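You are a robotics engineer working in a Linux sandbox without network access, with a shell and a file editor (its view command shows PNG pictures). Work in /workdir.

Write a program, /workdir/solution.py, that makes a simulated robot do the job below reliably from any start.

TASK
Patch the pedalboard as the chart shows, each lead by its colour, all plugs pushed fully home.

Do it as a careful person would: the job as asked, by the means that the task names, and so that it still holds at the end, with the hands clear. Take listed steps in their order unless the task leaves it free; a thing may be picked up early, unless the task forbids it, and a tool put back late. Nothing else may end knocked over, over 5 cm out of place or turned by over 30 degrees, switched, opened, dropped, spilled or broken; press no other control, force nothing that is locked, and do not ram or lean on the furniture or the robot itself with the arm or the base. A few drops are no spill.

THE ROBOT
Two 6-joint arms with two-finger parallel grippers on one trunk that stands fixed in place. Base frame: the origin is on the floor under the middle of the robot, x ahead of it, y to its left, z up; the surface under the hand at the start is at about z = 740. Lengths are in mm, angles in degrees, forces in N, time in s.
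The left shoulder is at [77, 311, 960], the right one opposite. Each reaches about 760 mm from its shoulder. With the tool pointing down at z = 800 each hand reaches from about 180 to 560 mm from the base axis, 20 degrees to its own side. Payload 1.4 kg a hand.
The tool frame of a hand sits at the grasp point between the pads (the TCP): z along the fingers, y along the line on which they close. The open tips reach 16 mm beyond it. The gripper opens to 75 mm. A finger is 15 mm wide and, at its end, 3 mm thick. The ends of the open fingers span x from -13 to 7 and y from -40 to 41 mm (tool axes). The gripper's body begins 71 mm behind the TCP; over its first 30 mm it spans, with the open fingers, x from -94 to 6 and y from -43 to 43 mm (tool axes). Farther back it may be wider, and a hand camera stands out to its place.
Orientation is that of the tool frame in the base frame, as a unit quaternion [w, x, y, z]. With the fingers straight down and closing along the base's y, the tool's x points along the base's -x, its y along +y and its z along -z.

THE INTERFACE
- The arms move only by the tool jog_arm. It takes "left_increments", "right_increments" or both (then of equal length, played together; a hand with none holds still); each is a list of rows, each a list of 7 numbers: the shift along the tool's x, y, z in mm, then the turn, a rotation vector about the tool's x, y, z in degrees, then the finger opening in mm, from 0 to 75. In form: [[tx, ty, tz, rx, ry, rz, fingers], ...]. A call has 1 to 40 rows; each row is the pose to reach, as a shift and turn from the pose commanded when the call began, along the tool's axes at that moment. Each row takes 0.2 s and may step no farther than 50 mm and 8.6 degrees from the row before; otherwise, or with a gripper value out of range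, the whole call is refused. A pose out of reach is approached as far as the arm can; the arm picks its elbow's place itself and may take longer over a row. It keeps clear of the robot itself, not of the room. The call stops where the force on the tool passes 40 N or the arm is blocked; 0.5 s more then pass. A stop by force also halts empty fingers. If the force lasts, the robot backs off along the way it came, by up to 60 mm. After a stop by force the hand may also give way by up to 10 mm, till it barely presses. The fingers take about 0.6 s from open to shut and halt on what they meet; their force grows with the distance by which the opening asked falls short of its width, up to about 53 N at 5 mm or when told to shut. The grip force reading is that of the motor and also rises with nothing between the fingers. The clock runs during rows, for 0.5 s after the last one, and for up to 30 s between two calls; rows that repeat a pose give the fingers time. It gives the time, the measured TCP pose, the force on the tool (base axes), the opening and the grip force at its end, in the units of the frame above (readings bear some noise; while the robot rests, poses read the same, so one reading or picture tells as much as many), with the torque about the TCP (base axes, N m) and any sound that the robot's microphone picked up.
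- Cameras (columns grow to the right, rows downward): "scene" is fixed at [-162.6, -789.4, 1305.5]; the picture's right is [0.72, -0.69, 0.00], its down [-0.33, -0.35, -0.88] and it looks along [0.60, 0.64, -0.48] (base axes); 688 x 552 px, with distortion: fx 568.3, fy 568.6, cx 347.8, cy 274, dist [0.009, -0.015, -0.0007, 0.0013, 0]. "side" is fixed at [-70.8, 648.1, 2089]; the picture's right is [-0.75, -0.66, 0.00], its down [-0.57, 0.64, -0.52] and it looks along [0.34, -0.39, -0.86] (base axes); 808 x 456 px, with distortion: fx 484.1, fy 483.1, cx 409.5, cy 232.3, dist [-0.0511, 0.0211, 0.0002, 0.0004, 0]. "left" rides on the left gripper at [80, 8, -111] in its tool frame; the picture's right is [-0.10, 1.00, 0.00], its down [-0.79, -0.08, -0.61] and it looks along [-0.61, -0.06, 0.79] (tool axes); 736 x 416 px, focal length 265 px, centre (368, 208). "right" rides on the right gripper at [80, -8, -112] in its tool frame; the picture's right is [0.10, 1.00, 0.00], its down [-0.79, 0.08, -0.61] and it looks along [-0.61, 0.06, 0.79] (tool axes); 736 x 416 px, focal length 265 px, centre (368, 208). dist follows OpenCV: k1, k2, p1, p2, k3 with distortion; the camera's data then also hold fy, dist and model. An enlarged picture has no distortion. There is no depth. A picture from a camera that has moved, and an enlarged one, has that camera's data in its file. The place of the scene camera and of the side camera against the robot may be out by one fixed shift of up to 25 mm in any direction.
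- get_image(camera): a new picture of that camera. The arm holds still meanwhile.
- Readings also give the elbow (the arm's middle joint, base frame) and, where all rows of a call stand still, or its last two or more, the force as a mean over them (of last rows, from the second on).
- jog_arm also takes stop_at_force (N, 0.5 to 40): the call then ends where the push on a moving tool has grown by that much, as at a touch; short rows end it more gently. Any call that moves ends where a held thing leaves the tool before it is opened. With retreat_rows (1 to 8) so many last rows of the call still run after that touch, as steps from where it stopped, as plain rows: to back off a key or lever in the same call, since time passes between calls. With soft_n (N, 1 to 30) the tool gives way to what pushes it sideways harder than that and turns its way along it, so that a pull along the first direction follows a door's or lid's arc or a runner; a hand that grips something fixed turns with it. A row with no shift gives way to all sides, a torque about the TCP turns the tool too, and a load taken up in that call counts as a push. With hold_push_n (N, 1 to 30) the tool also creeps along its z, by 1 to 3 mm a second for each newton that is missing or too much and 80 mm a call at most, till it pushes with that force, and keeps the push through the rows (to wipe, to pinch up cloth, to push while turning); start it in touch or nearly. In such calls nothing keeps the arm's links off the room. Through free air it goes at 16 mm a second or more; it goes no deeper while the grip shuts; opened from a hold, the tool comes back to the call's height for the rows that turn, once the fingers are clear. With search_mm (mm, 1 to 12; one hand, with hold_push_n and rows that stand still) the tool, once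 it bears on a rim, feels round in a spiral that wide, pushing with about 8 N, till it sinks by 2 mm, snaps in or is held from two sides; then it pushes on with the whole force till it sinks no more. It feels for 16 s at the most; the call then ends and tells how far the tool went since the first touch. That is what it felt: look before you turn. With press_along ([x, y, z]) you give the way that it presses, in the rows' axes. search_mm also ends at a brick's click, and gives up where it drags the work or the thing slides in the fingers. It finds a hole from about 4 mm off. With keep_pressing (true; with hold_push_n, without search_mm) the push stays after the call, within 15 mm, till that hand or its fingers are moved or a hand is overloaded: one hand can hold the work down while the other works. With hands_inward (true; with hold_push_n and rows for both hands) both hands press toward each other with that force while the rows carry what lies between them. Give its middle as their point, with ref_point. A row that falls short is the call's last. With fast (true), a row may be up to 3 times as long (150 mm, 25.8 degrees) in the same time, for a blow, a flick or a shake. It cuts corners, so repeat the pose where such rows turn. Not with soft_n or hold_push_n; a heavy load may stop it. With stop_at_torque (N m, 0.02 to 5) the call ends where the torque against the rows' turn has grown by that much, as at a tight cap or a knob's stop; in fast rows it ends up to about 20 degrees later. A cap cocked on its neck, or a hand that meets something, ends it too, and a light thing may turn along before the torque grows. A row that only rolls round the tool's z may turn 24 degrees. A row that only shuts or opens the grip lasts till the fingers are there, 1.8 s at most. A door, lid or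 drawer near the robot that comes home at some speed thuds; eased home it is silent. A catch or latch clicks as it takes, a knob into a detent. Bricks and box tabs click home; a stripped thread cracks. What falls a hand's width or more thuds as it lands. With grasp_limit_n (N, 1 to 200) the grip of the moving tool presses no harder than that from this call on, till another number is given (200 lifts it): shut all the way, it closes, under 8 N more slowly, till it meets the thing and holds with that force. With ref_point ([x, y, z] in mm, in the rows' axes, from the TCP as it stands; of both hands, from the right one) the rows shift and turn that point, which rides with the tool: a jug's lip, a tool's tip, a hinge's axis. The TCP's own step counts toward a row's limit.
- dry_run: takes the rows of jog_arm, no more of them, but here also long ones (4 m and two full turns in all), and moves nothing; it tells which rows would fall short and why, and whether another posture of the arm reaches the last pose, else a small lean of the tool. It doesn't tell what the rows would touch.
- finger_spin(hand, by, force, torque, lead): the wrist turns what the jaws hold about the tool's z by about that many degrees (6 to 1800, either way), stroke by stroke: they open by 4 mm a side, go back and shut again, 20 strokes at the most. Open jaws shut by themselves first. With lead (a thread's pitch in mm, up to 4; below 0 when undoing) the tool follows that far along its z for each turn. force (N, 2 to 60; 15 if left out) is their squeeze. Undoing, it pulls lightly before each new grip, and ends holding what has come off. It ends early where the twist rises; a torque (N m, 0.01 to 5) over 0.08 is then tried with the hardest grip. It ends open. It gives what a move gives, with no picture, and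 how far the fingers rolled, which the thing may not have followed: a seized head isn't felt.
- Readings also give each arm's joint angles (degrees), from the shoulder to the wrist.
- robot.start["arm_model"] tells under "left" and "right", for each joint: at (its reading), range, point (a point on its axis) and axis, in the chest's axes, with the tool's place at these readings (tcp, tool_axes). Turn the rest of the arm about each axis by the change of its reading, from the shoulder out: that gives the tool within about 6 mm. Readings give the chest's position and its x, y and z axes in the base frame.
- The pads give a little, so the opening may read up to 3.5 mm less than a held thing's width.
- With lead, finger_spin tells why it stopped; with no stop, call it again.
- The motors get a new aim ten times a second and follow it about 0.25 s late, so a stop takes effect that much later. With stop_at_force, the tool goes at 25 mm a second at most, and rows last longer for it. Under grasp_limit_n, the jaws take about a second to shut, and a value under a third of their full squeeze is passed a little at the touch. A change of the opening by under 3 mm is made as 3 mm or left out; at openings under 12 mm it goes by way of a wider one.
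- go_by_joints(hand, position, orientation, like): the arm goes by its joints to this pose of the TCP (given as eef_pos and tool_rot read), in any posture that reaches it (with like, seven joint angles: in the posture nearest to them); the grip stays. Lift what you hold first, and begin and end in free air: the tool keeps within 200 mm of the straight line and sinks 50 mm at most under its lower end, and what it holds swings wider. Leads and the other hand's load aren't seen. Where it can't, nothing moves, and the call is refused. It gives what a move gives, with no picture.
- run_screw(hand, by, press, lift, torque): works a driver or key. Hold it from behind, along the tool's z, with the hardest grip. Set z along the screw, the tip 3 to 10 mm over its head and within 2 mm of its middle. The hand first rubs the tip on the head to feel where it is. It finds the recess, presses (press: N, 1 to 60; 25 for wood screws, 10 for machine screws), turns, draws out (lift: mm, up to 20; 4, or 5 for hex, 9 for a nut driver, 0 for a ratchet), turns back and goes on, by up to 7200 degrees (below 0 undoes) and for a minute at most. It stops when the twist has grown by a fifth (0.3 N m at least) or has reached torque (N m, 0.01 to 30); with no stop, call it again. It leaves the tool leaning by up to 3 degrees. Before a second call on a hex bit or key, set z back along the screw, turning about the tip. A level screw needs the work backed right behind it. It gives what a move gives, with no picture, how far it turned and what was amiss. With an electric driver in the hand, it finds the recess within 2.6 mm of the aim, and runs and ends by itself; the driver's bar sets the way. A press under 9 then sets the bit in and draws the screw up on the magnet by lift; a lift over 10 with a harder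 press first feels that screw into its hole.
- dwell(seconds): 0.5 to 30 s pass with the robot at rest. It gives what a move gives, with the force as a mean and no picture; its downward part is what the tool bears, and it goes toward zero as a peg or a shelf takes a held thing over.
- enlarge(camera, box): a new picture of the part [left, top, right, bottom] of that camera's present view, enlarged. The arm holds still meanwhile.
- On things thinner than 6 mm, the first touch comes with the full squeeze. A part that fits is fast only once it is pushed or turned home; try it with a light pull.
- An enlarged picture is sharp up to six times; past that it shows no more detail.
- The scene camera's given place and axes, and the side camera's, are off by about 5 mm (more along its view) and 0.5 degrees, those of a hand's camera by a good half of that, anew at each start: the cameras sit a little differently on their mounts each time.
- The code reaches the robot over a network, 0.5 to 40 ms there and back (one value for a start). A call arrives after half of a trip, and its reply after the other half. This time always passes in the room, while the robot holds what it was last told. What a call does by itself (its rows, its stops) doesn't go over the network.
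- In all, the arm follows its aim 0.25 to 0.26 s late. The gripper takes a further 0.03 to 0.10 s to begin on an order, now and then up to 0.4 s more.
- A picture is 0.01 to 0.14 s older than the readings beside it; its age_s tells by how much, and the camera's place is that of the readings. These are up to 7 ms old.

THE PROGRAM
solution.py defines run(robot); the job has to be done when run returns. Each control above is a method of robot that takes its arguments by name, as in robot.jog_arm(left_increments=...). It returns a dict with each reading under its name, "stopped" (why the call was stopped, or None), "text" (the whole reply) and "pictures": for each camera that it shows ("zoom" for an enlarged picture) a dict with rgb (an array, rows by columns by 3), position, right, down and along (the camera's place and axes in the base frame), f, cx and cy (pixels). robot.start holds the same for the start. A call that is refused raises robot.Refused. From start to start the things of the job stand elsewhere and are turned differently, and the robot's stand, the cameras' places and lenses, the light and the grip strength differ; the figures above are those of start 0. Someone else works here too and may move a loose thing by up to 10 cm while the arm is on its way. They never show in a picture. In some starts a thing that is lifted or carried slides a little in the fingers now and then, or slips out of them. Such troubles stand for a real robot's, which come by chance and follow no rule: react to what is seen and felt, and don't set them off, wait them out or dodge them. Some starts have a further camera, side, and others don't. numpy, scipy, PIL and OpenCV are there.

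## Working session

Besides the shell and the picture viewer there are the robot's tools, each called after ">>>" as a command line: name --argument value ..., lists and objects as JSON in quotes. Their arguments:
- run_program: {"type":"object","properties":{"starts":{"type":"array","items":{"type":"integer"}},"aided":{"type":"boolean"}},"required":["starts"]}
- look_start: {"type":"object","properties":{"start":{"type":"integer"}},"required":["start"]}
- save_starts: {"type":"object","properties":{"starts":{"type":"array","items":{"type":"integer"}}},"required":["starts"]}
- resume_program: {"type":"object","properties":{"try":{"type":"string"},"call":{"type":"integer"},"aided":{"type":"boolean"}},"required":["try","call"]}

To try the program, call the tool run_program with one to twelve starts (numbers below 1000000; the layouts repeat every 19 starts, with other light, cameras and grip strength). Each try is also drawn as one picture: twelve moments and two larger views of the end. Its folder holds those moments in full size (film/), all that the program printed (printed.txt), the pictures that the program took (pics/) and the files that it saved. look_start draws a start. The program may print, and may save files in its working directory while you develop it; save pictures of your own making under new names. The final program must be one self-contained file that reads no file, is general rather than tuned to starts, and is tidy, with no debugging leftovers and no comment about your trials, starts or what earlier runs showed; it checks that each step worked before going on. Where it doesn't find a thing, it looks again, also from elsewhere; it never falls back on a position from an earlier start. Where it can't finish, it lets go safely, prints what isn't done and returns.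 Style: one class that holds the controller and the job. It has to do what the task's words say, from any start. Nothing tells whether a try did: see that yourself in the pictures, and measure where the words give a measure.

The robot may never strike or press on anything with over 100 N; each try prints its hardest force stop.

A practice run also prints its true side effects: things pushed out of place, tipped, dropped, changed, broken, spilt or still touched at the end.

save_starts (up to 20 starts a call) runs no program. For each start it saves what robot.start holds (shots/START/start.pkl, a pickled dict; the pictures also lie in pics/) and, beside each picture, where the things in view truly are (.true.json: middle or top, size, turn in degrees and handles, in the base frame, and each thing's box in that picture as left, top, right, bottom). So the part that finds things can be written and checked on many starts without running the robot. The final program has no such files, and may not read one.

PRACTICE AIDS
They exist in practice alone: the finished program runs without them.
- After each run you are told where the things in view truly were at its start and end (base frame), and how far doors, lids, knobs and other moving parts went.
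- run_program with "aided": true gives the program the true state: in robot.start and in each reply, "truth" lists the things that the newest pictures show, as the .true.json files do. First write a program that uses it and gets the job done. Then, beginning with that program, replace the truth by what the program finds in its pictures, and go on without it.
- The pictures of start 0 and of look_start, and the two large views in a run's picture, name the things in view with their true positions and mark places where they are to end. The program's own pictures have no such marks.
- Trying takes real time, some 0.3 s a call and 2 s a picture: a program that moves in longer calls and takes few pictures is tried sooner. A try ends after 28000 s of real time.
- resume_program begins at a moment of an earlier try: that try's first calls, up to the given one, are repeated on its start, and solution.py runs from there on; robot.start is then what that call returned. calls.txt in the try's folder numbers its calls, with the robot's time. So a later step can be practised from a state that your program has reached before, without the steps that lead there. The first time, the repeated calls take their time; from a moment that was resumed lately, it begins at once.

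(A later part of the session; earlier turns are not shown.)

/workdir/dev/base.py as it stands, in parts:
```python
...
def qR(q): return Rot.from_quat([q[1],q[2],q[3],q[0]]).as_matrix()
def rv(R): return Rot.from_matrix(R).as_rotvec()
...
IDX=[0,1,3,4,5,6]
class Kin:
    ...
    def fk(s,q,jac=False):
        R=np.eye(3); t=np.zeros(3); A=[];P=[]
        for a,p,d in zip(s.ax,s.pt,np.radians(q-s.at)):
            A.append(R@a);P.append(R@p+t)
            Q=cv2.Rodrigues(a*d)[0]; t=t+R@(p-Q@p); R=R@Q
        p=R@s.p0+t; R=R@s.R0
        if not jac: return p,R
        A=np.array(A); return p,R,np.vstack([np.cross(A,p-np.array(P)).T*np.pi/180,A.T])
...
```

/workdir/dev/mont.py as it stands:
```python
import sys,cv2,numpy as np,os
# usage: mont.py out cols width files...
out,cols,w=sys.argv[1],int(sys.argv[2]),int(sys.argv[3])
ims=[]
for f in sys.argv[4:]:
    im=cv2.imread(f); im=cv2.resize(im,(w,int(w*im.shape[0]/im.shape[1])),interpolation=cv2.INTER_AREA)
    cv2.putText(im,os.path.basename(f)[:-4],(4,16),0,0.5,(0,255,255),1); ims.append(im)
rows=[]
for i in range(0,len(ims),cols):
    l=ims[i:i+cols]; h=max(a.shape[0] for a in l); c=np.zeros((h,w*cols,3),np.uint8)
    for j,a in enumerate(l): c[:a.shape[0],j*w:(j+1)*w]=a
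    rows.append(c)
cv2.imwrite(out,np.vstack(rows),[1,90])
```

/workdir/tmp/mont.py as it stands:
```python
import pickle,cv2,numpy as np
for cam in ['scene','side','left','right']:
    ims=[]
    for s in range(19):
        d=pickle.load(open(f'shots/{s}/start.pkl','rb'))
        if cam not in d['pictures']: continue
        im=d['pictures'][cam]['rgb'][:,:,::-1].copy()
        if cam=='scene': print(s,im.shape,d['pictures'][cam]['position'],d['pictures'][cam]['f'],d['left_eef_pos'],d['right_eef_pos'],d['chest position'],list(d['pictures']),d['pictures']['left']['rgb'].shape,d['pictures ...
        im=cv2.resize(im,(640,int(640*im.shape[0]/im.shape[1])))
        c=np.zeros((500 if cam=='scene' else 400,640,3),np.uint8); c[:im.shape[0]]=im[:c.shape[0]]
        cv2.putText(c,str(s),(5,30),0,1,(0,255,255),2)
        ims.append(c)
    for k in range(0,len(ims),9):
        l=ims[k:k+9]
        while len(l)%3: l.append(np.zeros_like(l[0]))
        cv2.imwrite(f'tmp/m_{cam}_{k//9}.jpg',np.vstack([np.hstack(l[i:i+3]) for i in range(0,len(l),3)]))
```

>>> run_program --starts '[4,14,11]' --aided true

```text
start 4: the program ran to its end; ended at 111 s after 146 calls; force stops 0; side effects: none; picture: runs/005_start4/film.png
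truly, at the start (base frame, mm): red pedal lead middle [510.0, 527.0, 743.0]; red patch plug middle [400.0, 544.0, 747.0], turned -88.0 degrees; red patch plug middle [402.0, 502.0, 747.0], turned -88.0 degrees; yellow pedal lead middle [537.0, -414.0, 743.0]; yellow patch plug middle [428.0, -434.0, 747.0], turned -69.0 degrees; yellow patch plug middle [443.0, -473.0, 747.0], turned -69.0 degrees; green pedal lead middle [617.0, -590.0, 743.0]; green patch plug middle [519.0, -536.0, 747.0], turned -108.0 degrees; green patch plug middle [507.0, -576.0, 747.0], turned -108.0 degrees; blue pedal lead middle [631.0, 428.0, 743.0]; blue patch plug middle [526.0, 463.0, 747.0], turned -98.0 degrees; blue patch plug middle [520.0, 422.0, 747.0], turned -98.0 degrees; pedalboard middle [530.0, -45.0, 789.0], turned -105.0 degrees; patching work board middle [516.0, -41.0, 751.0], turned -105.0 degrees
truly, at the end (base frame, mm): red pedal lead middle [510.0, 527.0, 743.0]; red patch plug middle [400.0, 544.0, 747.0], turned -88.0 degrees; red patch plug middle [402.0, 502.0, 747.0], turned -88.0 degrees; yellow pedal lead middle [537.0, -414.0, 743.0]; yellow patch plug middle [428.0, -434.0, 747.0], turned -69.0 degrees; yellow patch plug middle [443.0, -473.0, 747.0], turned -69.0 degrees; green pedal lead middle [617.0, -590.0, 743.0]; green patch plug middle [519.0, -536.0, 747.0], turned -108.0 degrees; green patch plug middle [507.0, -576.0, 747.0], turned -108.0 degrees; blue pedal lead middle [631.0, 428.0, 743.0]; blue patch plug middle [526.0, 463.0, 747.0], turned -98.0 degrees; blue patch plug middle [520.0, 422.0, 747.0], turned -98.0 degrees
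.3   7.58 19.9 ] F [0.9, 1.1, 1.1] 0.0
j3 right t 95.0 q [ 25.63   9.95 117.13  33.01  95.82  16.3 ] qc-q [13.06  6.81 -9.17 12.4   6.52 20.64] F [-0.2, 0.2, 1.4] 0.0
j3 right t 95.7 q [ 25.65  10.   117.08  33.17  95.87  16.2 ] qc-q [13.05  6.76 -9.12  9.24  6.47 20.74] F [-0.1, 1.4, 2.2] 0.0
j3 right t 96.4 q [ 25.8   10.01 117.06  30.78  95.51  16.39] qc-q [12.9   6.75 -9.1   8.63  6.83 20.55] F [-0.6, 0.2, 1.2] 0.0
j3 right t 97.2 q [ 25.91   9.95 117.21  27.62  94.43  16.66] qc-q [12.79  6.81 -9.25  8.79  7.91 20.28] F [-0.2, 0.4, 2.5] 0.0
j3 right t 98.0 q [ 25.97   9.95 117.15  25.32  93.73  17.11] qc-q [12.72  6.81 -9.19  8.08  8.61 19.83] F [-0.8, -0.7, 1.0] 0.0
j3 right t 98.7 q [ 25.89   9.87 117.22  27.3   94.19  17.14] qc-q [12.8   6.89 -9.26 12.1   8.15 19.8 ] F [0.6, 0.2, 2.0] 0.0
j4 right t 99.4 q [ 25.83   9.97 117.61  28.01  98.6   16.65] qc-q [12.87  6.79 -9.65 11.39  9.74 20.3 ] F [3.1, 1.8, 1.6] 0.0
j4 right t 100.2 q [ 25.86   9.95 117.77  27.64  98.72  16.75] qc-q [12.83  6.8  -9.81 11.76  6.62 20.2 ] F [-1.0, -0.1, 0.8] 0.0
j4 right t 100.9 q [ 25.86  10.   117.74  28.18  96.13  16.78] qc-q [12.83  6.76 -9.78 11.23  6.21 20.17] F [-0.5, -1.2, 0.1] 0.0
j4 right t 101.6 q [ 25.74   9.98 117.81  29.37  93.08  16.66] qc-q [12.96  6.78 -9.85 10.04  6.26 20.28] F [-3.9, -1.6, -1.0] 0.0
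j4 right t 102.3 q [ 25.8   10.07 117.67  30.63  90.37  16.71] qc-q [12.9   6.69 -9.7   8.77  5.97 20.24] F [-3.7, -1.7, -0.9] 0.0
j4 right t 103.1 q [ 25.78   9.98 117.79  30.43  93.19  16.73] qc-q [12.91  6.78 -9.83  8.97  9.15 20.21] F [-3.0, -1.6, 0.4] 0.0
j5 right t 103.8 q [ 25.82  10.03 117.73  30.08  94.31  20.74] qc-q [12.88  6.73 -9.77  9.33  8.03 22.2 ] F [0.4, -1.2, 0.7] 0.0
j5 right t 104.8 q [ 25.91   9.96 117.83  29.76  94.51  20.42] qc-q [12.79  6.8  -9.86  9.65  7.83 19.52] F [-2.1, -1.1, 0.2] 0.0
j5 right t 105.5 q [ 25.77   9.95 117.85  29.66  94.32  17.74] qc-q [12.93  6.81 -9.88  9.74  8.02 19.2 ] F [-1.8, -0.8, 0.3] 0.0
j5 right t 106.3 q [ 25.92  10.04 117.77  29.59  94.48  14.69] qc-q [12.78  6.72 -9.8   9.82  7.86 19.25] F [-1.6, -0.6, 0.6] 0.0
j5 right t 107.1 q [ 25.72   9.97 117.85  29.52  94.38  11.45] qc-q [12.97  6.79 -9.88  9.88  7.96 19.49] F [-1.7, -0.3, 0.4] 0.0
j5 right t 107.9 q [ 25.84  10.01 117.79  29.58  94.49  14.84] qc-q [12.86  6.74 -9.83  9.82  7.85 22.1 ] F [-1.9, -1.7, 0.4] 0.0
 right t 111.2 q [-32.44  33.67  59.4   83.65  85.75 -40.03] qc-q [  4.62 -22.73  28.61  -2.6    4.25  12.19] F [-5.4, 3.7, -3.1] 74.7

start 14: the program ran to its end; ended at 114 s after 146 calls; force stops 0; side effects: none; picture: runs/005_start14/film.png
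truly, at the start (base frame, mm): red pedal lead middle [547.0, 594.0, 743.0]; red patch plug middle [437.0, 606.0, 747.0], turned -85.0 degrees; red patch plug middle [440.0, 564.0, 747.0], turned -85.0 degrees; yellow pedal lead middle [653.0, -281.0, 743.0]; yellow patch plug middle [544.0, -305.0, 747.0], turned -67.0 degrees; yellow patch plug middle [561.0, -343.0, 747.0], turned -67.0 degrees; green pedal lead middle [492.0, -426.0, 743.0]; green patch plug middle [394.0, -479.0, 747.0], turned -50.0 degrees; green patch plug middle [421.0, -512.0, 747.0], turned -51.0 degrees; blue pedal lead middle [536.0, 495.0, 743.0]; blue patch plug middle [425.0, 500.0, 747.0], turned -81.0 degrees; blue patch plug middle [431.0, 458.0, 747.0], turned -81.0 degrees; pedalboard middle [517.0, 47.0, 789.0], turned -88.0 degrees; patching work board middle [502.0, 47.0, 751.0], turned -88.0 degrees
truly, at the end (base frame, mm): red pedal lead middle [547.0, 594.0, 743.0]; red patch plug middle [437.0, 606.0, 747.0], turned -85.0 degrees; red patch plug middle [440.0, 564.0, 747.0], turned -85.0 degrees; yellow pedal lead middle [653.0, -281.0, 743.0]; yellow patch plug middle [544.0, -305.0, 747.0], turned -67.0 degrees; yellow patch plug middle [561.0, -343.0, 747.0], turned -67.0 degrees; green pedal lead middle [492.0, -426.0, 743.0]; green patch plug middle [394.0, -479.0, 747.0], turned -50.0 degrees; green patch plug middle [421.0, -512.0, 747.0], turned -51.0 degrees; blue pedal lead middle [536.0, 495.0, 743.0]; blue patch plug middle [425.0, 500.0, 747.0], turned -81.0 degrees; blue patch plug middle [431.0, 458.0, 747.0], turned -81.0 degrees
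8.2 ] qc-q [  5.08  15.97 -15.95   2.1   -0.45  -1.22] F [1.1, 0.9, 1.9] 0.0
j3 right t 98.0 q [ 33.65   0.87 123.86  43.89 102.8   38.24] qc-q [  5.09  15.91 -15.93  -1.46  -0.45  -1.27] F [0.4, -0.6, 2.2] 0.0
j3 right t 99.0 q [ 33.49   0.78 124.05  40.21 102.67  38.19] qc-q [  5.25  16.   -16.12  -0.78  -0.33  -1.21] F [-0.7, 0.4, 2.4] 0.0
j3 right t 99.7 q [ 33.69   0.73 124.05  37.69 102.92  38.31] qc-q [  5.05  16.05 -16.12  -1.26  -0.57  -1.33] F [0.5, -0.4, 2.6] 0.0
j3 right t 100.4 q [ 33.64   0.8  124.06  34.51 102.9   38.29] qc-q [  5.1   15.98 -16.13  -1.08  -0.55  -1.31] F [0.7, 0.3, 2.1] 0.0
j3 right t 101.2 q [ 33.6    0.84 123.96  37.17 102.84  38.29] qc-q [  5.14  15.94 -16.02   2.26  -0.49  -1.31] F [0.7, -0.5, 3.0] 0.0
j4 right t 101.9 q [ 33.57   0.83 124.06  38.48 107.06  38.29] qc-q [  5.17  15.95 -16.13   0.95   1.29  -1.31] F [-0.4, -0.8, 1.4] 0.0
j4 right t 102.7 q [ 33.56   0.84 124.05  38.55 107.15  38.27] qc-q [  5.18  15.94 -16.11   0.88  -1.8   -1.29] F [-0.3, -0.3, 1.0] 0.0
j4 right t 103.4 q [ 33.53   0.86 124.09  38.62 104.49  38.29] qc-q [  5.21  15.91 -16.15   0.81  -2.14  -1.31] F [-1.1, -1.4, 0.5] 0.0
j4 right t 104.2 q [ 33.59   0.87 124.01  38.76 101.31  38.21] qc-q [  5.15  15.91 -16.07   0.67  -1.96  -1.23] F [0.4, -0.3, 1.7] 0.0
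j4 right t 104.9 q [ 33.62   0.91 124.07  38.65  98.49  38.28] qc-q [  5.12  15.87 -16.14   0.78  -2.14  -1.3 ] F [0.2, 0.4, 1.2] 0.0
j4 right t 105.7 q [ 33.48   0.79 124.19  38.61 101.04  38.25] qc-q [  5.26  15.99 -16.26   0.81   1.3   -1.27] F [0.5, -0.3, 2.0] 0.0
j5 right t 106.4 q [ 33.56   1.   123.98  38.74 102.26  42.26] qc-q [  5.18  15.78 -16.05   0.68   0.08   0.72] F [-1.2, -1.1, 1.1] 0.0
j5 right t 107.2 q [ 33.56   0.92 124.06  38.69 102.36  42.48] qc-q [  5.17  15.86 -16.12   0.74  -0.02  -2.5 ] F [0.8, -0.4, 1.6] 0.0
j5 right t 108.0 q [ 33.7    0.89 124.11  38.7  102.62  39.78] qc-q [  5.04  15.88 -16.18   0.72  -0.27  -2.8 ] F [0.0, -0.3, 0.5] 0.0
j5 right t 108.7 q [ 33.54   0.84 124.17  38.65 102.6   36.47] qc-q [  5.2   15.93 -16.23   0.77  -0.25  -2.49] F [-0.1, 0.0, 1.2] 0.0
j5 right t 109.4 q [ 33.58   0.94 124.15  38.58 102.65  33.47] qc-q [  5.16  15.84 -16.21   0.85  -0.3   -2.49] F [0.3, -0.4, 0.7] 0.0
j5 right t 110.2 q [ 33.49   0.88 124.15  38.67 102.66  36.3 ] qc-q [  5.25  15.89 -16.21   0.75  -0.32   0.68] F [0.0, -0.5, 1.0] 0.0
 right t 113.5 q [-46.24   4.01  93.62  80.68  90.32 -38.37] qc-q [18.47  6.89 -5.58  0.38 -0.32 10.56] F [-3.1, 3.1, -3.5] 74.6

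start 11: the program ran to its end; ended at 115 s after 146 calls; force stops 0; side effects: none; picture: runs/005_start11/film.png
truly, at the start (base frame, mm): red pedal lead middle [385.0, 565.0, 743.0]; red patch plug middle [281.0, 527.0, 747.0], turned -59.0 degrees; red patch plug middle [303.0, 491.0, 747.0], turned -59.0 degrees; yellow pedal lead middle [601.0, -432.0, 743.0]; yellow patch plug middle [490.0, -429.0, 747.0], turned -80.0 degrees; yellow patch plug middle [497.0, -471.0, 747.0], turned -81.0 degrees; green pedal lead middle [374.0, -577.0, 743.0]; green patch plug middle [292.0, -501.0, 747.0], turned -122.0 degrees; green patch plug middle [270.0, -537.0, 747.0], turned -122.0 degrees; blue pedal lead middle [607.0, 448.0, 743.0]; blue patch plug middle [496.0, 444.0, 747.0], turned -77.0 degrees; blue patch plug middle [506.0, 403.0, 747.0], turned -78.0 degrees; pedalboard middle [430.0, -3.0, 789.0], turned -99.0 degrees; patching work board middle [415.0, -1.0, 751.0], turned -99.0 degrees
truly, at the end (base frame, mm): red pedal lead middle [385.0, 565.0, 743.0]; red patch plug middle [281.0, 527.0, 747.0], turned -59.0 degrees; red patch plug middle [303.0, 491.0, 747.0], turned -59.0 degrees; yellow pedal lead middle [601.0, -432.0, 743.0]; yellow patch plug middle [490.0, -429.0, 747.0], turned -80.0 degrees; yellow patch plug middle [497.0, -471.0, 747.0], turned -81.0 degrees; green pedal lead middle [374.0, -577.0, 743.0]; green patch plug middle [292.0, -501.0, 747.0], turned -122.0 degrees; green patch plug middle [270.0, -537.0, 747.0], turned -122.0 degrees; blue pedal lead middle [607.0, 448.0, 743.0]; blue patch plug middle [496.0, 444.0, 747.0], turned -77.0 degrees; blue patch plug middle [506.0, 403.0, 747.0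], turned -78.0 degrees
102.01  36.72] qc-q [0.05 0.9  0.68 0.68 0.34 0.25] F [0.5, -0.4, 2.7] 0.0
j3 right t 98.5 q [ 38.62  15.95 107.6   43.23 101.81  36.64] qc-q [0.1  0.83 0.38 2.14 0.54 0.32] F [-0.6, -2.0, 0.8] 0.0
j3 right t 99.2 q [ 38.65  15.99 107.49  43.64 101.87  36.82] qc-q [ 0.07  0.79  0.49 -1.27  0.48  0.15] F [-0.8, -1.1, 2.2] 0.0
j3 right t 100.0 q [ 38.59  16.11 107.59  40.92 101.89  36.72] qc-q [ 0.13  0.67  0.39 -1.55  0.46  0.25] F [-1.0, -2.1, 1.1] 0.0
j3 right t 100.7 q [ 38.6   16.08 107.61  37.71 101.95  36.84] qc-q [ 0.12  0.71  0.37 -1.34  0.39  0.12] F [-0.5, -1.3, 1.5] 0.0
j3 right t 101.4 q [ 38.59  16.11 107.55  35.07 101.98  36.77] qc-q [ 0.13  0.67  0.43 -1.7   0.37  0.19] F [-2.0, -1.6, 0.9] 0.0
j3 right t 102.3 q [ 38.6   16.14 107.58  37.92 101.89  36.76] qc-q [0.12 0.64 0.41 1.45 0.46 0.2 ] F [-0.9, -1.5, 0.3] 0.0
j4 right t 103.0 q [ 38.61  16.12 107.49  38.86 106.34  36.75] qc-q [0.11 0.67 0.49 0.51 2.01 0.21] F [0.9, -0.1, 1.3] 0.0
j4 right t 103.9 q [ 38.57  16.06 107.61  38.71 106.41  36.8 ] qc-q [ 0.15  0.72  0.37  0.65 -1.06  0.16] F [1.2, 0.5, 2.7] 0.0
j4 right t 104.7 q [ 38.6   16.13 107.66  38.66 103.74  36.79] qc-q [ 0.12  0.65  0.32  0.71 -1.39  0.17] F [-1.1, -1.8, 1.3] 0.0
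j4 right t 105.4 q [ 38.48  16.15 107.63  38.72 100.48  36.83] qc-q [ 0.24  0.63  0.36  0.65 -1.14  0.13] F [-1.9, -2.1, 0.5] 0.0
j4 right t 106.1 q [ 38.58  16.11 107.7   38.68  97.57  36.69] qc-q [ 0.14  0.67  0.29  0.69 -1.22  0.28] F [-1.7, -0.8, 0.4] 0.0
j4 right t 106.9 q [ 38.56  16.07 107.74  38.76 100.58  36.78] qc-q [0.16 0.71 0.24 0.61 1.77 0.18] F [0.8, 0.1, 1.1] 0.0
j5 right t 107.7 q [ 38.56  16.03 107.73  38.83 101.67  40.94] qc-q [0.16 0.75 0.25 0.54 0.68 2.03] F [-0.7, -1.9, -0.6] 0.0
j5 right t 108.4 q [ 38.62  16.08 107.65  38.9  101.72  40.64] qc-q [ 0.1   0.7   0.33  0.47  0.63 -0.68] F [0.7, 0.6, 2.1] 0.0
j5 right t 109.2 q [ 38.58  16.07 107.75  38.81 101.85  38.02] qc-q [ 0.14  0.71  0.24  0.56  0.5  -1.06] F [-0.4, -1.3, 0.5] 0.0
j5 right t 109.9 q [ 38.6   16.13 107.62  38.95 101.7   35.04] qc-q [ 0.12  0.65  0.36  0.42  0.65 -1.08] F [-1.6, -1.1, -0.1] 0.0
j5 right t 110.6 q [ 38.57  16.16 107.6   38.98 101.69  31.99] qc-q [ 0.14  0.62  0.38  0.39  0.66 -1.03] F [0.4, -1.1, 1.0] 0.0
j5 right t 111.4 q [ 38.68  16.23 107.6   38.96 101.83  35.22] qc-q [0.04 0.55 0.39 0.41 0.52 1.74] F [-0.4, -1.2, 1.1] 0.0
 right t 114.7 q [-27.41   9.65  89.63  78.97  89.9  -25.95] qc-q [-0.37  1.27 -1.55  2.02  0.11 -1.86] F [-4.4, 2.2, -1.9] 74.7
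```

```bash
cd /workdir; ls runs; cut -c1-170 runs/*_start4/printed.txt | head -50
```

```text
002_start0
003_start1
004_start1
005_start11
005_start14
005_start4
 left t 1.0 q [-28.1    9.74  89.7   81.42  90.59 -28.87] qc-q [ 0.25  1.16 -1.64 -0.38 -0.59  1.05] F [-4.8, -1.0, -3.6] 75.0
 right t 3.5 q [-27.55  10.01  89.26  80.16  89.84 -26.2 ] qc-q [-0.27  0.93 -1.26  0.89  0.16 -1.65] F [-4.5, 3.8, -4.1] 75.0
 left noik [ 40.8  51.1  34.   86.1 101.   30.1]
 left noik [29.5 40.7 55.5 73.7 87.3 30.6]
 left t 11.4 q [-7.55 28.96 85.57 58.94 82.65  3.61] qc-q [ 16.72   9.5  -14.55   0.58   3.31  13.35] F [-1.4, -0.4, 1.0] 0.0
 left noik [ 30.2  59.   27.5  85.5 100.8  46.2]
 left t 16.7 q [ 27.52  18.83 103.06  44.37  81.99 -14.88] qc-q [ 12.03  20.58 -30.34   6.25   5.42   7.98] F [4.8, -3.6, 1.0] 0.0
 left noik [36.6 35.3 77.8 33.2 90.6 19.4]
 left noik [36.7 63.7 20.8 80.4 93.3 23.8]
 left noik [33.1 33.9 75.8 50.8 95.6 39.8]
 left t 23.9 q [ 13.36  23.33 107.    26.08  87.18  -4.97] qc-q [ 15.56  18.17 -38.4   26.68  10.95  11.54] F [5.5, -1.3, -0.4] 0.0
 left noik [ 34.7  58.5  30.3  72.   78.4 -11. ]
 left t 29.0 q [ 19.38  -1.24 141.72  14.35  89.28  18.74] qc-q [ 19.3   17.99 -33.73  25.07  13.07  18.24] F [4.5, -2.5, 0.2] 0.0
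j0 left t 29.7 q [ 21.46  -2.5  142.69  13.69  89.77  19.54] qc-q [ 19.62  19.25 -34.71  25.72  12.58  17.44] F [4.6, -0.4, -1.1] 0.0
j0 left t 30.4 q [ 21.14  -2.57 142.67  13.86  89.97  19.76] qc-q [ 18.74  19.32 -34.69  25.56  12.38  17.22] F [1.9, -1.4, 0.0] 0.0
j0 left t 31.2 q [ 18.93  -2.53 142.61  13.89  89.84  19.81] qc-q [ 19.75  19.28 -34.63  25.53  12.51  17.17] F [-1.7, -0.3, 2.2] 0.0
j0 left t 31.9 q [ 17.88  -1.71 142.49  13.99  90.11  19.99] qc-q [ 19.6   18.46 -34.5   25.42  12.23  16.99] F [-3.7, -0.3, 0.4] 0.0
j0 left t 32.6 q [ 16.07  -1.31 142.44  13.59  89.91  19.76] qc-q [ 20.21  18.06 -34.46  25.82  12.43  17.22] F [-3.7, 0.1, 0.6] 0.0
j0 left t 33.3 q [ 18.11  -1.35 142.52  13.56  89.98  19.66] qc-q [ 20.57  18.1  -34.54  25.85  12.36  17.32] F [0.7, 1.0, -1.5] 0.0
j1 left t 34.1 q [ 19.09   1.19 142.44  13.15  90.34  19.63] qc-q [ 19.59  17.96 -34.46  26.27  12.    17.35] F [-1.6, 3.3, 1.7] 0.0
j1 left t 34.8 q [ 19.     1.18 142.44  12.78  90.31  19.54] qc-q [ 19.68  16.77 -34.46  26.64  12.03  17.44] F [1.8, 1.5, -3.0] 0.0
j1 left t 35.5 q [ 18.77  -1.01 142.46  12.7   90.19  19.57] qc-q [ 19.91  17.76 -34.47  26.72  12.15  17.41] F [1.1, -0.7, -2.7] 0.0
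j1 left t 36.3 q [ 18.79  -2.91 142.58  12.98  90.25  19.7 ] qc-q [ 19.89  18.46 -34.6   26.43  12.1   17.28] F [1.6, -1.2, -2.3] 0.0
j1 left t 37.0 q [ 18.6   -4.95 142.7   13.48  89.66  19.54] qc-q [ 20.08  19.3  -34.72  25.94  12.69  17.44] F [0.6, -2.8, -1.7] 0.0
j1 left t 37.8 q [ 18.72  -2.61 142.41  14.07  89.78  19.62] qc-q [ 19.96  19.36 -34.42  25.35  12.56  17.37] F [-2.0, 0.6, 0.6] 0.0
j2 left t 38.5 q [ 18.62  -1.21 143.93  13.34  89.94  19.36] qc-q [ 20.07  17.96 -32.95  26.08  12.41  17.62] F [-0.3, -1.3, 2.4] 0.0
j2 left t 39.3 q [ 18.73  -1.18 144.12  12.97  89.92  19.48] qc-q [ 19.95  17.93 -34.64  26.45  12.43  17.5 ] F [-1.2, -0.9, -0.5] 0.0
j2 left t 40.0 q [ 18.87  -1.32 143.52  12.95  89.85  19.52] qc-q [ 19.81  18.07 -35.53  26.47  12.49  17.46] F [0.0, 0.5, -2.7] 0.0
j2 left t 40.8 q [ 18.91  -1.95 142.44  13.1   89.81  19.68] qc-q [ 19.78  18.7  -35.96  26.32  12.54  17.3 ] F [0.3, 0.4, -3.8] 0.0
j2 left t 41.5 q [ 18.9   -2.7  141.37  13.21  89.61  19.97] qc-q [ 19.78  19.44 -36.39  26.21  12.74  17.01] F [-0.7, -0.2, -3.8] 0.0
j2 left t 42.2 q [ 18.7   -2.75 141.41  13.3   89.77  19.96] qc-q [ 19.98  19.49 -33.42  26.12  12.57  17.02] F [0.1, 0.1, 2.9] 0.0
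j3 left t 42.9 q [ 18.53  -2.72 141.67  17.21  90.51  18.8 ] qc-q [ 20.15  19.47 -33.69  28.2   11.84  18.18] F [-1.2, -1.6, 1.9] 0.0
j3 left t 43.7 q [ 18.63  -2.53 141.7   17.41  90.58  18.54] qc-q [ 20.05  19.28 -33.71  25.01  11.76  18.44] F [0.2, 0.0, 3.5] 0.0
j3 left t 44.4 q [ 18.62  -2.6  141.71  15.03  90.35  18.8 ] qc-q [ 20.06  19.35 -33.73  24.39  12.    18.18] F [1.1, -0.2, 2.2] 0.0
j3 left t 45.1 q [ 18.9   -2.68 141.76  12.36  90.08  19.73] qc-q [ 19.78  19.43 -33.78  24.06  12.27  17.25] F [0.6, 1.6, 1.9] 0.0
j3 left t 46.0 q [ 18.92  -2.65 141.68   9.38  89.3   20.81] qc-q [ 19.76  19.39 -33.69  24.04  13.04  16.17] F [0.2, 2.0, 2.5] 0.0
j3 left t 46.7 q [ 18.71  -2.72 141.86  11.56  89.6   20.5 ] qc-q [ 19.97  19.47 -33.88  27.85  12.74  16.48] F [0.1, -0.6, 1.8] 0.0
j4 left t 47.4 q [ 18.75  -2.64 142.12  12.23  93.81  20.18] qc-q [ 19.94  19.39 -34.14  27.18  14.54  16.81] F [1.4, -0.3, 1.6] 0.0
j4 left t 48.4 q [ 18.72  -2.64 142.13  12.3   93.65  20.19] qc-q [ 19.96  19.39 -34.15  27.12  11.69  16.79] F [0.4, -0.3, 1.7] 0.0
j4 left t 49.1 q [ 18.67  -2.65 142.2   12.32  90.97  20.11] qc-q [ 20.01  19.39 -34.21  27.1   11.38  16.87] F [0.3, -0.2, 0.2] 0.0
j4 left t 49.8 q [ 18.79  -2.28 142.11  13.27  88.44  20.13] qc-q [ 19.89  19.03 -34.13  26.14  10.9   16.85] F [-2.3, 1.1, 0.3] 0.0
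j4 left t 50.5 q [ 18.65  -2.28 142.13  14.25  85.3   20.11] qc-q [ 20.03  19.03 -34.15  25.16  11.04  16.87] F [-2.6, 0.9, -0.2] 0.0
j4 left t 51.3 q [ 18.69  -2.29 142.19  14.18  88.06  20.11] qc-q [ 19.99  19.04 -34.21  25.23  14.28  16.88] F [-0.2, -0.4, 1.5] 0.0
j5 left t 52.0 q [ 18.62  -2.2  142.08  13.98  89.04  23.58] qc-q [ 20.06  18.95 -34.1   25.44  13.3   19.4 ] F [0.1, -0.9, 2.1] 0.0
j5 left t 52.7 q [ 18.69  -2.24 142.11  13.68  89.19  23.61] qc-q [ 19.99  18.99 -34.12  25.73  13.15  16.37] F [-0.5, -0.3, 0.9] 0.0
j5 left t 53.5 q [ 18.67  -2.34 142.18  13.58  89.22  20.88] qc-q [ 20.01  19.09 -34.2   25.83  13.12  16.1 ] F [-1.0, -0.1, 2.0] 0.0
j5 left t 54.2 q [ 18.75  -2.27 142.09  13.75  89.24  17.9 ] qc-q [ 19.93  19.02 -34.1   25.67  13.1   16.08] F [-0.3, 0.0, 0.9] 0.0
j5 left t 54.9 q [ 18.69  -2.32 142.15  13.65  89.27  14.77] qc-q [ 19.99  19.07 -34.16  25.77  13.07  16.21] F [-0.5, 0.1, 1.0] 0.0
j5 left t 55.6 q [ 18.72  -2.22 142.13  13.69  89.31  17.73] qc-q [ 19.96  18.97 -34.14  25.73  13.04  19.25] F [0.0, -0.1, 1.3] 0.0
 left t 59.0 q [-51.54  27.08  88.88  65.93  79.84 -51.34] qc-q [ 23.69 -16.18  -0.82  15.11  10.16  23.52] F [-2.2, -4.8, -1.4] 75.0
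```

```bash
cd /workdir; cat > tmp/a.py <<'E'
import sys; sys.path.insert(0,'dev')
from base import *
np.set_printoptions(precision=2,suppress=True,linewidth=200)
for s in(4,14,11):
    L=pickle.load(open(f'runs/005_start{s}/log.pkl','rb'))
    for h in('left','right'):
        K=Kin(L['start'],h); E=[]
        for m in L['moves']:
            if m['h']!=h: continue
            st=m['state']; q=np.array(st[h+'_joint angles'])[IDX]; p,R=K.fk(q)
            E.append(np.r_[st[h+'_eef_pos']-p,np.degrees(rv(qR(st[h+'_tool_rot'])@R.T))])
        E=np.array(E); print(s,h,E.mean(0),E.std(0))
L=pickle.load(open(f'runs/005_start11/log.pkl','rb'))
for m in L['moves']:
    h=m['h']
    if h=='right' and m['qc'] is not None:
        q=np.array(m['state'][h+'_joint angles'])[IDX]; K=Kin(L['start'],h); J=K.fk(q,True)[2]
        tau=J[:3].T@np.array(m['state'][h+'_contact_force'])*180/np.pi/1000+J[3:].T@np.array(m['state'][h+'_torque'])
        if m['tag'] in('','j0','j1','j2'): print(m['tag'],q,m['qc']-q,tau)
print(Kin(L['start'],'left').pt,Kin(L['start'],'left').ax)
E
python3 tmp/a.py; cd runs/005_start11/pics; python3 ../../../dev/mont.py /workdir/tmp/a.jpg 3 640 $(ls *zoom.png) $(ls *left.png | sed -n '2,9p')
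```

```text
4 left [ 0.11  0.07 -0.03 -0.01  0.01  0.01] [0.26 0.22 0.21 0.05 0.06 0.06]
4 right [ 0.25  0.04  0.07 -0.01 -0.01  0.04] [0.19 0.23 0.25 0.06 0.06 0.05]
14 left [ 0.03  0.21  0.05 -0.   -0.    0.02] [0.24 0.25 0.28 0.05 0.06 0.06]
14 right [ 0.2   0.3   0.06 -0.   -0.01  0.04] [0.24 0.22 0.22 0.06 0.06 0.06]
11 left [ 0.02  0.13 -0.08  0.    0.    0.03] [0.23 0.22 0.22 0.05 0.06 0.06]
11 right [ 0.16  0.21 -0.05  0.02 -0.    0.03] [0.22 0.22 0.29 0.07 0.07 0.06]
 [-27.5  10.1  88.9  80.4  90.2 -26.3] [-0.28  0.82 -0.82  0.59 -0.2  -1.51] [-0.11  0.75  1.84  0.99 -0.12  0.2 ]
 [ 53.2  50.2  51.3  75.3 105.1  47.7] [ 0.12  1.38 -1.32  1.22  0.98  0.66] [-0.12  1.97  3.36  2.75 -0.08 -0.38]
 [ 47.2  47.4  53.4  72.7 105.2  40.9] [ 0.17 -1.42  0.38 -0.49 -0.47 -0.56] [ 0.43 -1.51 -2.92 -2.45 -0.06  0.36]
 [ 50.1  47.5  53.4  73.  100.3  47.7] [ 0.16  0.76 -0.19  1.09 -0.59  1.01] [-0.42 -0.74 -0.62 -0.26  0.22 -0.05]
 [53.6 44.7 53.6 66.6 91.7 28.4] [ 0.33 -1.33 -0.58 -0.77 -0.76 -0.77] [-0.62  0.9   0.05 -0.51  0.28  0.04]
 [ 40.2  14.  112.9  30.4 113.1  47.1] [-0.3  -1.17  1.05 -1.91  1.12  0.66] [ 0.72 -0.11 -1.78 -1.32 -0.37  0.18]
 [ 40.5   5.6 112.5  28.9 100.5  10.1] [ 0.24 -1.05 -1.2   1.06 -0.97 -1.  ] [-0.48  1.43  1.58  0.5   0.12  0.05]
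 [ 50.4  31.7  85.4  50.2 107.9  51.9] [ 0.31  1.33 -1.96  1.67  0.89  1.19] [-0.33  1.36  3.11  2.15  0.05 -0.35]
 [  9.    4.3 119.9  22.4  73.8 -30.7] [-0.1  -0.73  0.18 -0.02 -1.16 -1.05] [-0.11 -0.4  -1.87 -1.28  0.07 -0.06]
 [ 52.4  31.7  77.5  54.1 105.3  56.9] [ 0.03  1.56 -1.87  1.42  0.82  1.12] [-0.34  1.71  3.39  2.36  0.07 -0.41]
 [  8.8   2.  126.9  24.7  85.2 -21.8] [-0.22 -1.11  0.77 -0.97 -0.9  -1.31] [ 0.28 -0.38 -1.95 -1.29 -0.12  0.03]
 [ 38.6  15.8 109.4  38.  101.6  35.8] [ 0.12  0.98 -1.42  1.37  0.75  1.16] [-0.67  0.87  2.64  1.74  0.24 -0.29]
j0 [ 40.7  15.9 109.1  38.5 101.9  36.6] [ 0.42  0.88 -1.12  0.87  0.45  0.36] [-0.2   0.83  2.55  1.67  0.1  -0.2 ]
j0 [ 40.4  15.9 109.1  38.6 101.9  36.5] [-0.48  0.88 -1.12  0.77  0.45  0.46] [ 0.12  0.53  1.88  1.26 -0.14 -0.07]
j0 [ 39.2  15.9 109.1  38.6 101.9  36.5] [-0.48  0.88 -1.12  0.77  0.45  0.46] [ 0.14  0.76  2.32  1.52 -0.13 -0.2 ]
j0 [ 38.   15.8 109.1  38.6 101.9  36.5] [-0.48  0.98 -1.12  0.77  0.45  0.46] [ 0.05  0.59  1.9   1.25 -0.12 -0.15]
j0 [ 36.9  15.8 109.1  38.5 101.9  36.5] [-0.58  0.98 -1.12  0.87  0.45  0.46] [-0.03  1.07  2.58  1.57 -0.07 -0.22]
j0 [ 38.4  15.9 109.1  38.6 101.9  36.5] [ 0.32  0.88 -1.12  0.77  0.45  0.46] [-0.32  0.6   1.82  1.2   0.08 -0.23]
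j1 [ 38.6  18.5 109.1  38.6 101.9  36.7] [ 0.12  0.68 -1.12  0.77  0.45  0.26] [-0.34  1.22  2.79  1.68  0.11 -0.25]
j1 [ 38.6  18.5 109.   38.7 101.9  36.6] [ 0.12 -0.52 -1.02  0.67  0.45  0.36] [-0.57  0.69  1.26  0.66  0.19 -0.15]
j1 [ 38.6  18.3 109.   38.8 101.9  36.6] [ 0.12 -1.52 -1.02  0.57  0.45  0.36] [-0.14  0.92  0.41 -0.2   0.01 -0.01]
j1 [ 38.6  17.1 108.9  38.8 101.9  36.6] [ 0.12 -1.52 -0.92  0.57  0.45  0.36] [-0.2   1.19  0.86  0.04  0.05 -0.01]
j1 [ 38.6  15.6 108.8  38.8 101.9  36.6] [ 0.12 -1.22 -0.82  0.57  0.45  0.36] [-0.21  0.45  0.42  0.07  0.03 -0.04]
j1 [ 38.6  15.7 108.9  38.8 101.9  36.6] [ 0.12  1.08 -0.92  0.57  0.45  0.36] [-0.33  0.17  0.78  0.59  0.16 -0.12]
j2 [ 38.6  15.7 110.5  38.8 101.9  36.6] [0.12 1.08 0.48 0.57 0.45 0.36] [-0.25 -0.67 -0.75 -0.28  0.11  0.  ]
j2 [ 38.6  15.8 110.6  38.8 101.9  36.6] [ 0.12  0.98 -1.12  0.57  0.45  0.36] [-0.29  0.6   2.24  1.56  0.11 -0.19]
j2 [ 38.6  15.9 109.1  38.8 101.9  36.6] [ 0.12  0.88 -1.12  0.57  0.45  0.36] [-0.52  0.49  1.96  1.41  0.2  -0.21]
j2 [ 38.6  15.9 107.7  38.8 102.   36.6] [ 0.12  0.88 -1.22  0.57  0.35  0.36] [-0.6   0.69  2.2   1.48  0.2  -0.19]
j2 [ 38.5  15.8 106.2  38.8 101.9  36.6] [ 0.22  0.98 -1.22  0.57  0.45  0.36] [-0.19  0.72  2.23  1.5   0.08 -0.15]
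j2 [ 38.6  15.9 107.3  38.8 101.9  36.7] [0.12 0.88 0.68 0.57 0.45 0.26] [-0.18 -0.97 -0.81 -0.16  0.1  -0.05]
 [-27.4   9.5  89.7  78.9  90.  -25.9] [-0.38  1.42 -1.62  2.09  0.   -1.91] [-0.21  0.25  1.44  1.07 -0.1   0.19]
[[  60.02  299.98  919.2 ]
 [  77.42  290.17  960.1 ]
 [ 126.11  262.95 1218.1 ]
 [ 345.86  139.86 1232.8 ]
 [ 380.85  120.25 1159.1 ]
 [ 346.46  139.26 1123.5 ]] [[ 0.    0.   -1.  ]
 [ 0.49  0.87  0.  ]
 [ 0.49  0.87  0.  ]
 [ 0.49  0.87  0.  ]
 [ 0.87 -0.49  0.01]
 [-0.    0.01  1.  ]]
```

View /workdir/tmp/a.jpg

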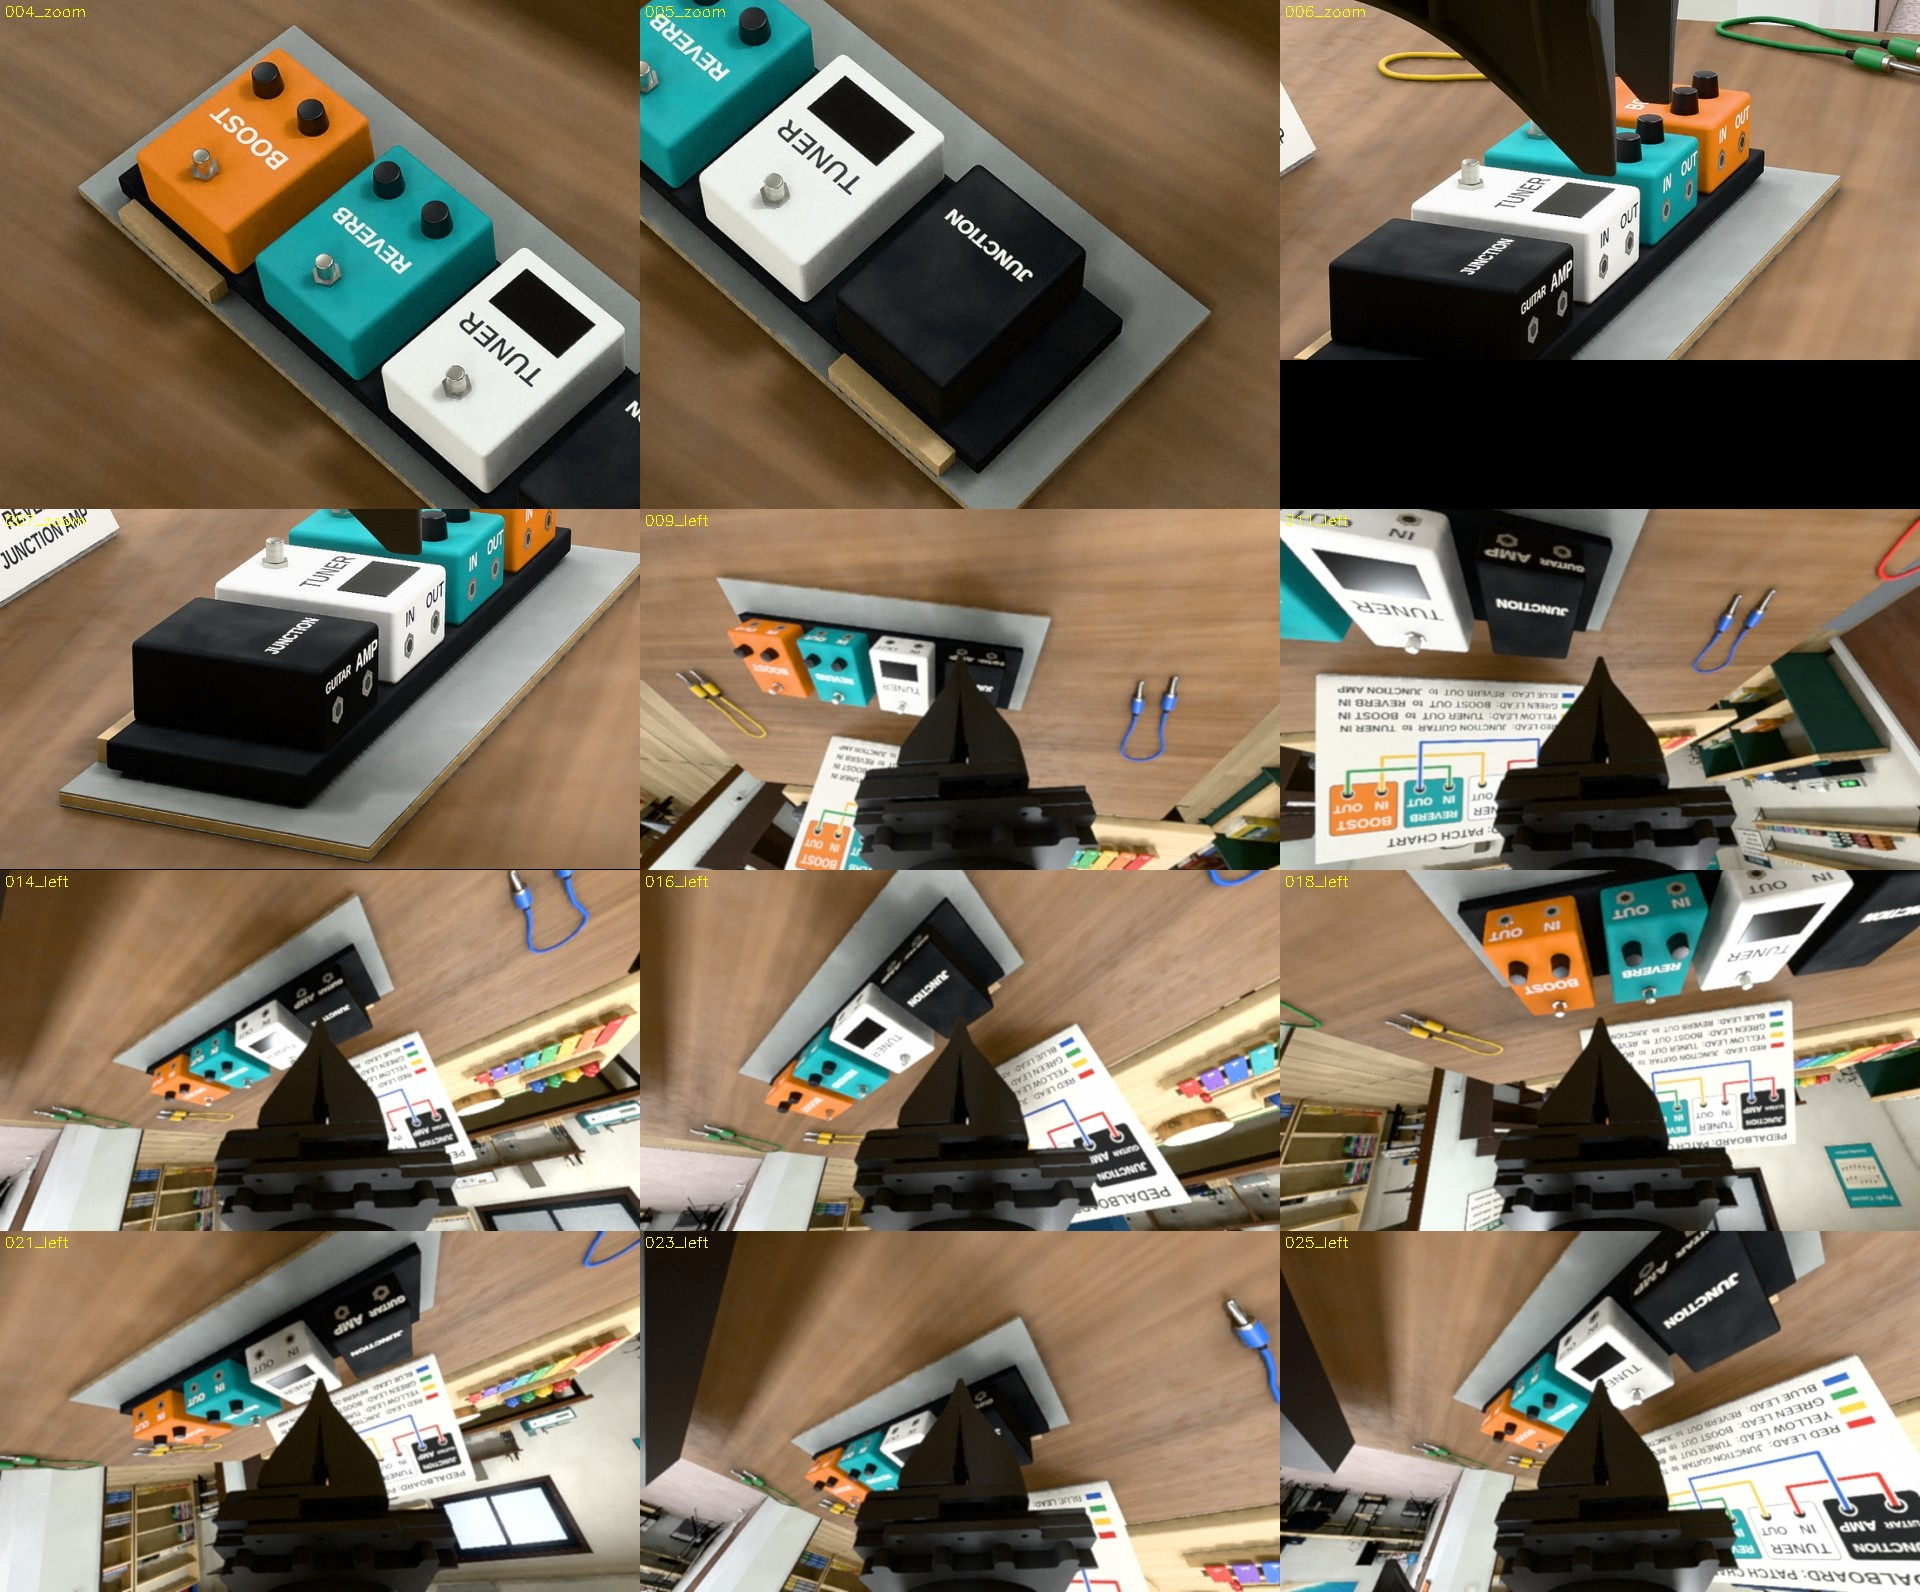

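```bash
cd /workdir; cat > tmp/a.py <<'E'
import sys; sys.path.insert(0,'dev')
from base import *
L=pickle.load(open(f'runs/005_start11/log.pkl','rb'))
P=L['pics']
im=P[3]['pic']['rgb'][:,:,::-1]; im2=P[1]['pic']['rgb'][:,:,::-1]
def grid(im,k):
    im=cv2.resize(im,None,fx=k,fy=k,interpolation=cv2.INTER_CUBIC)
    for x in range(0,im.shape[1],100): cv2.line(im,(x,0),(x,12),(0,255,255),1); cv2.putText(im,str(x),(x+2,22),0,.4,(0,255,255),1)
    for y in range(0,im.shape[0],100): cv2.line(im,(0,y),(12,y),(0,255,255),1); cv2.putText(im,str(y),(14,y+4),0,.4,(0,255,255),1)
    return im
cv2.imwrite('tmp/a.png',grid(im,2))
E
python3 tmp/a.py
```

```text
(no output)
```

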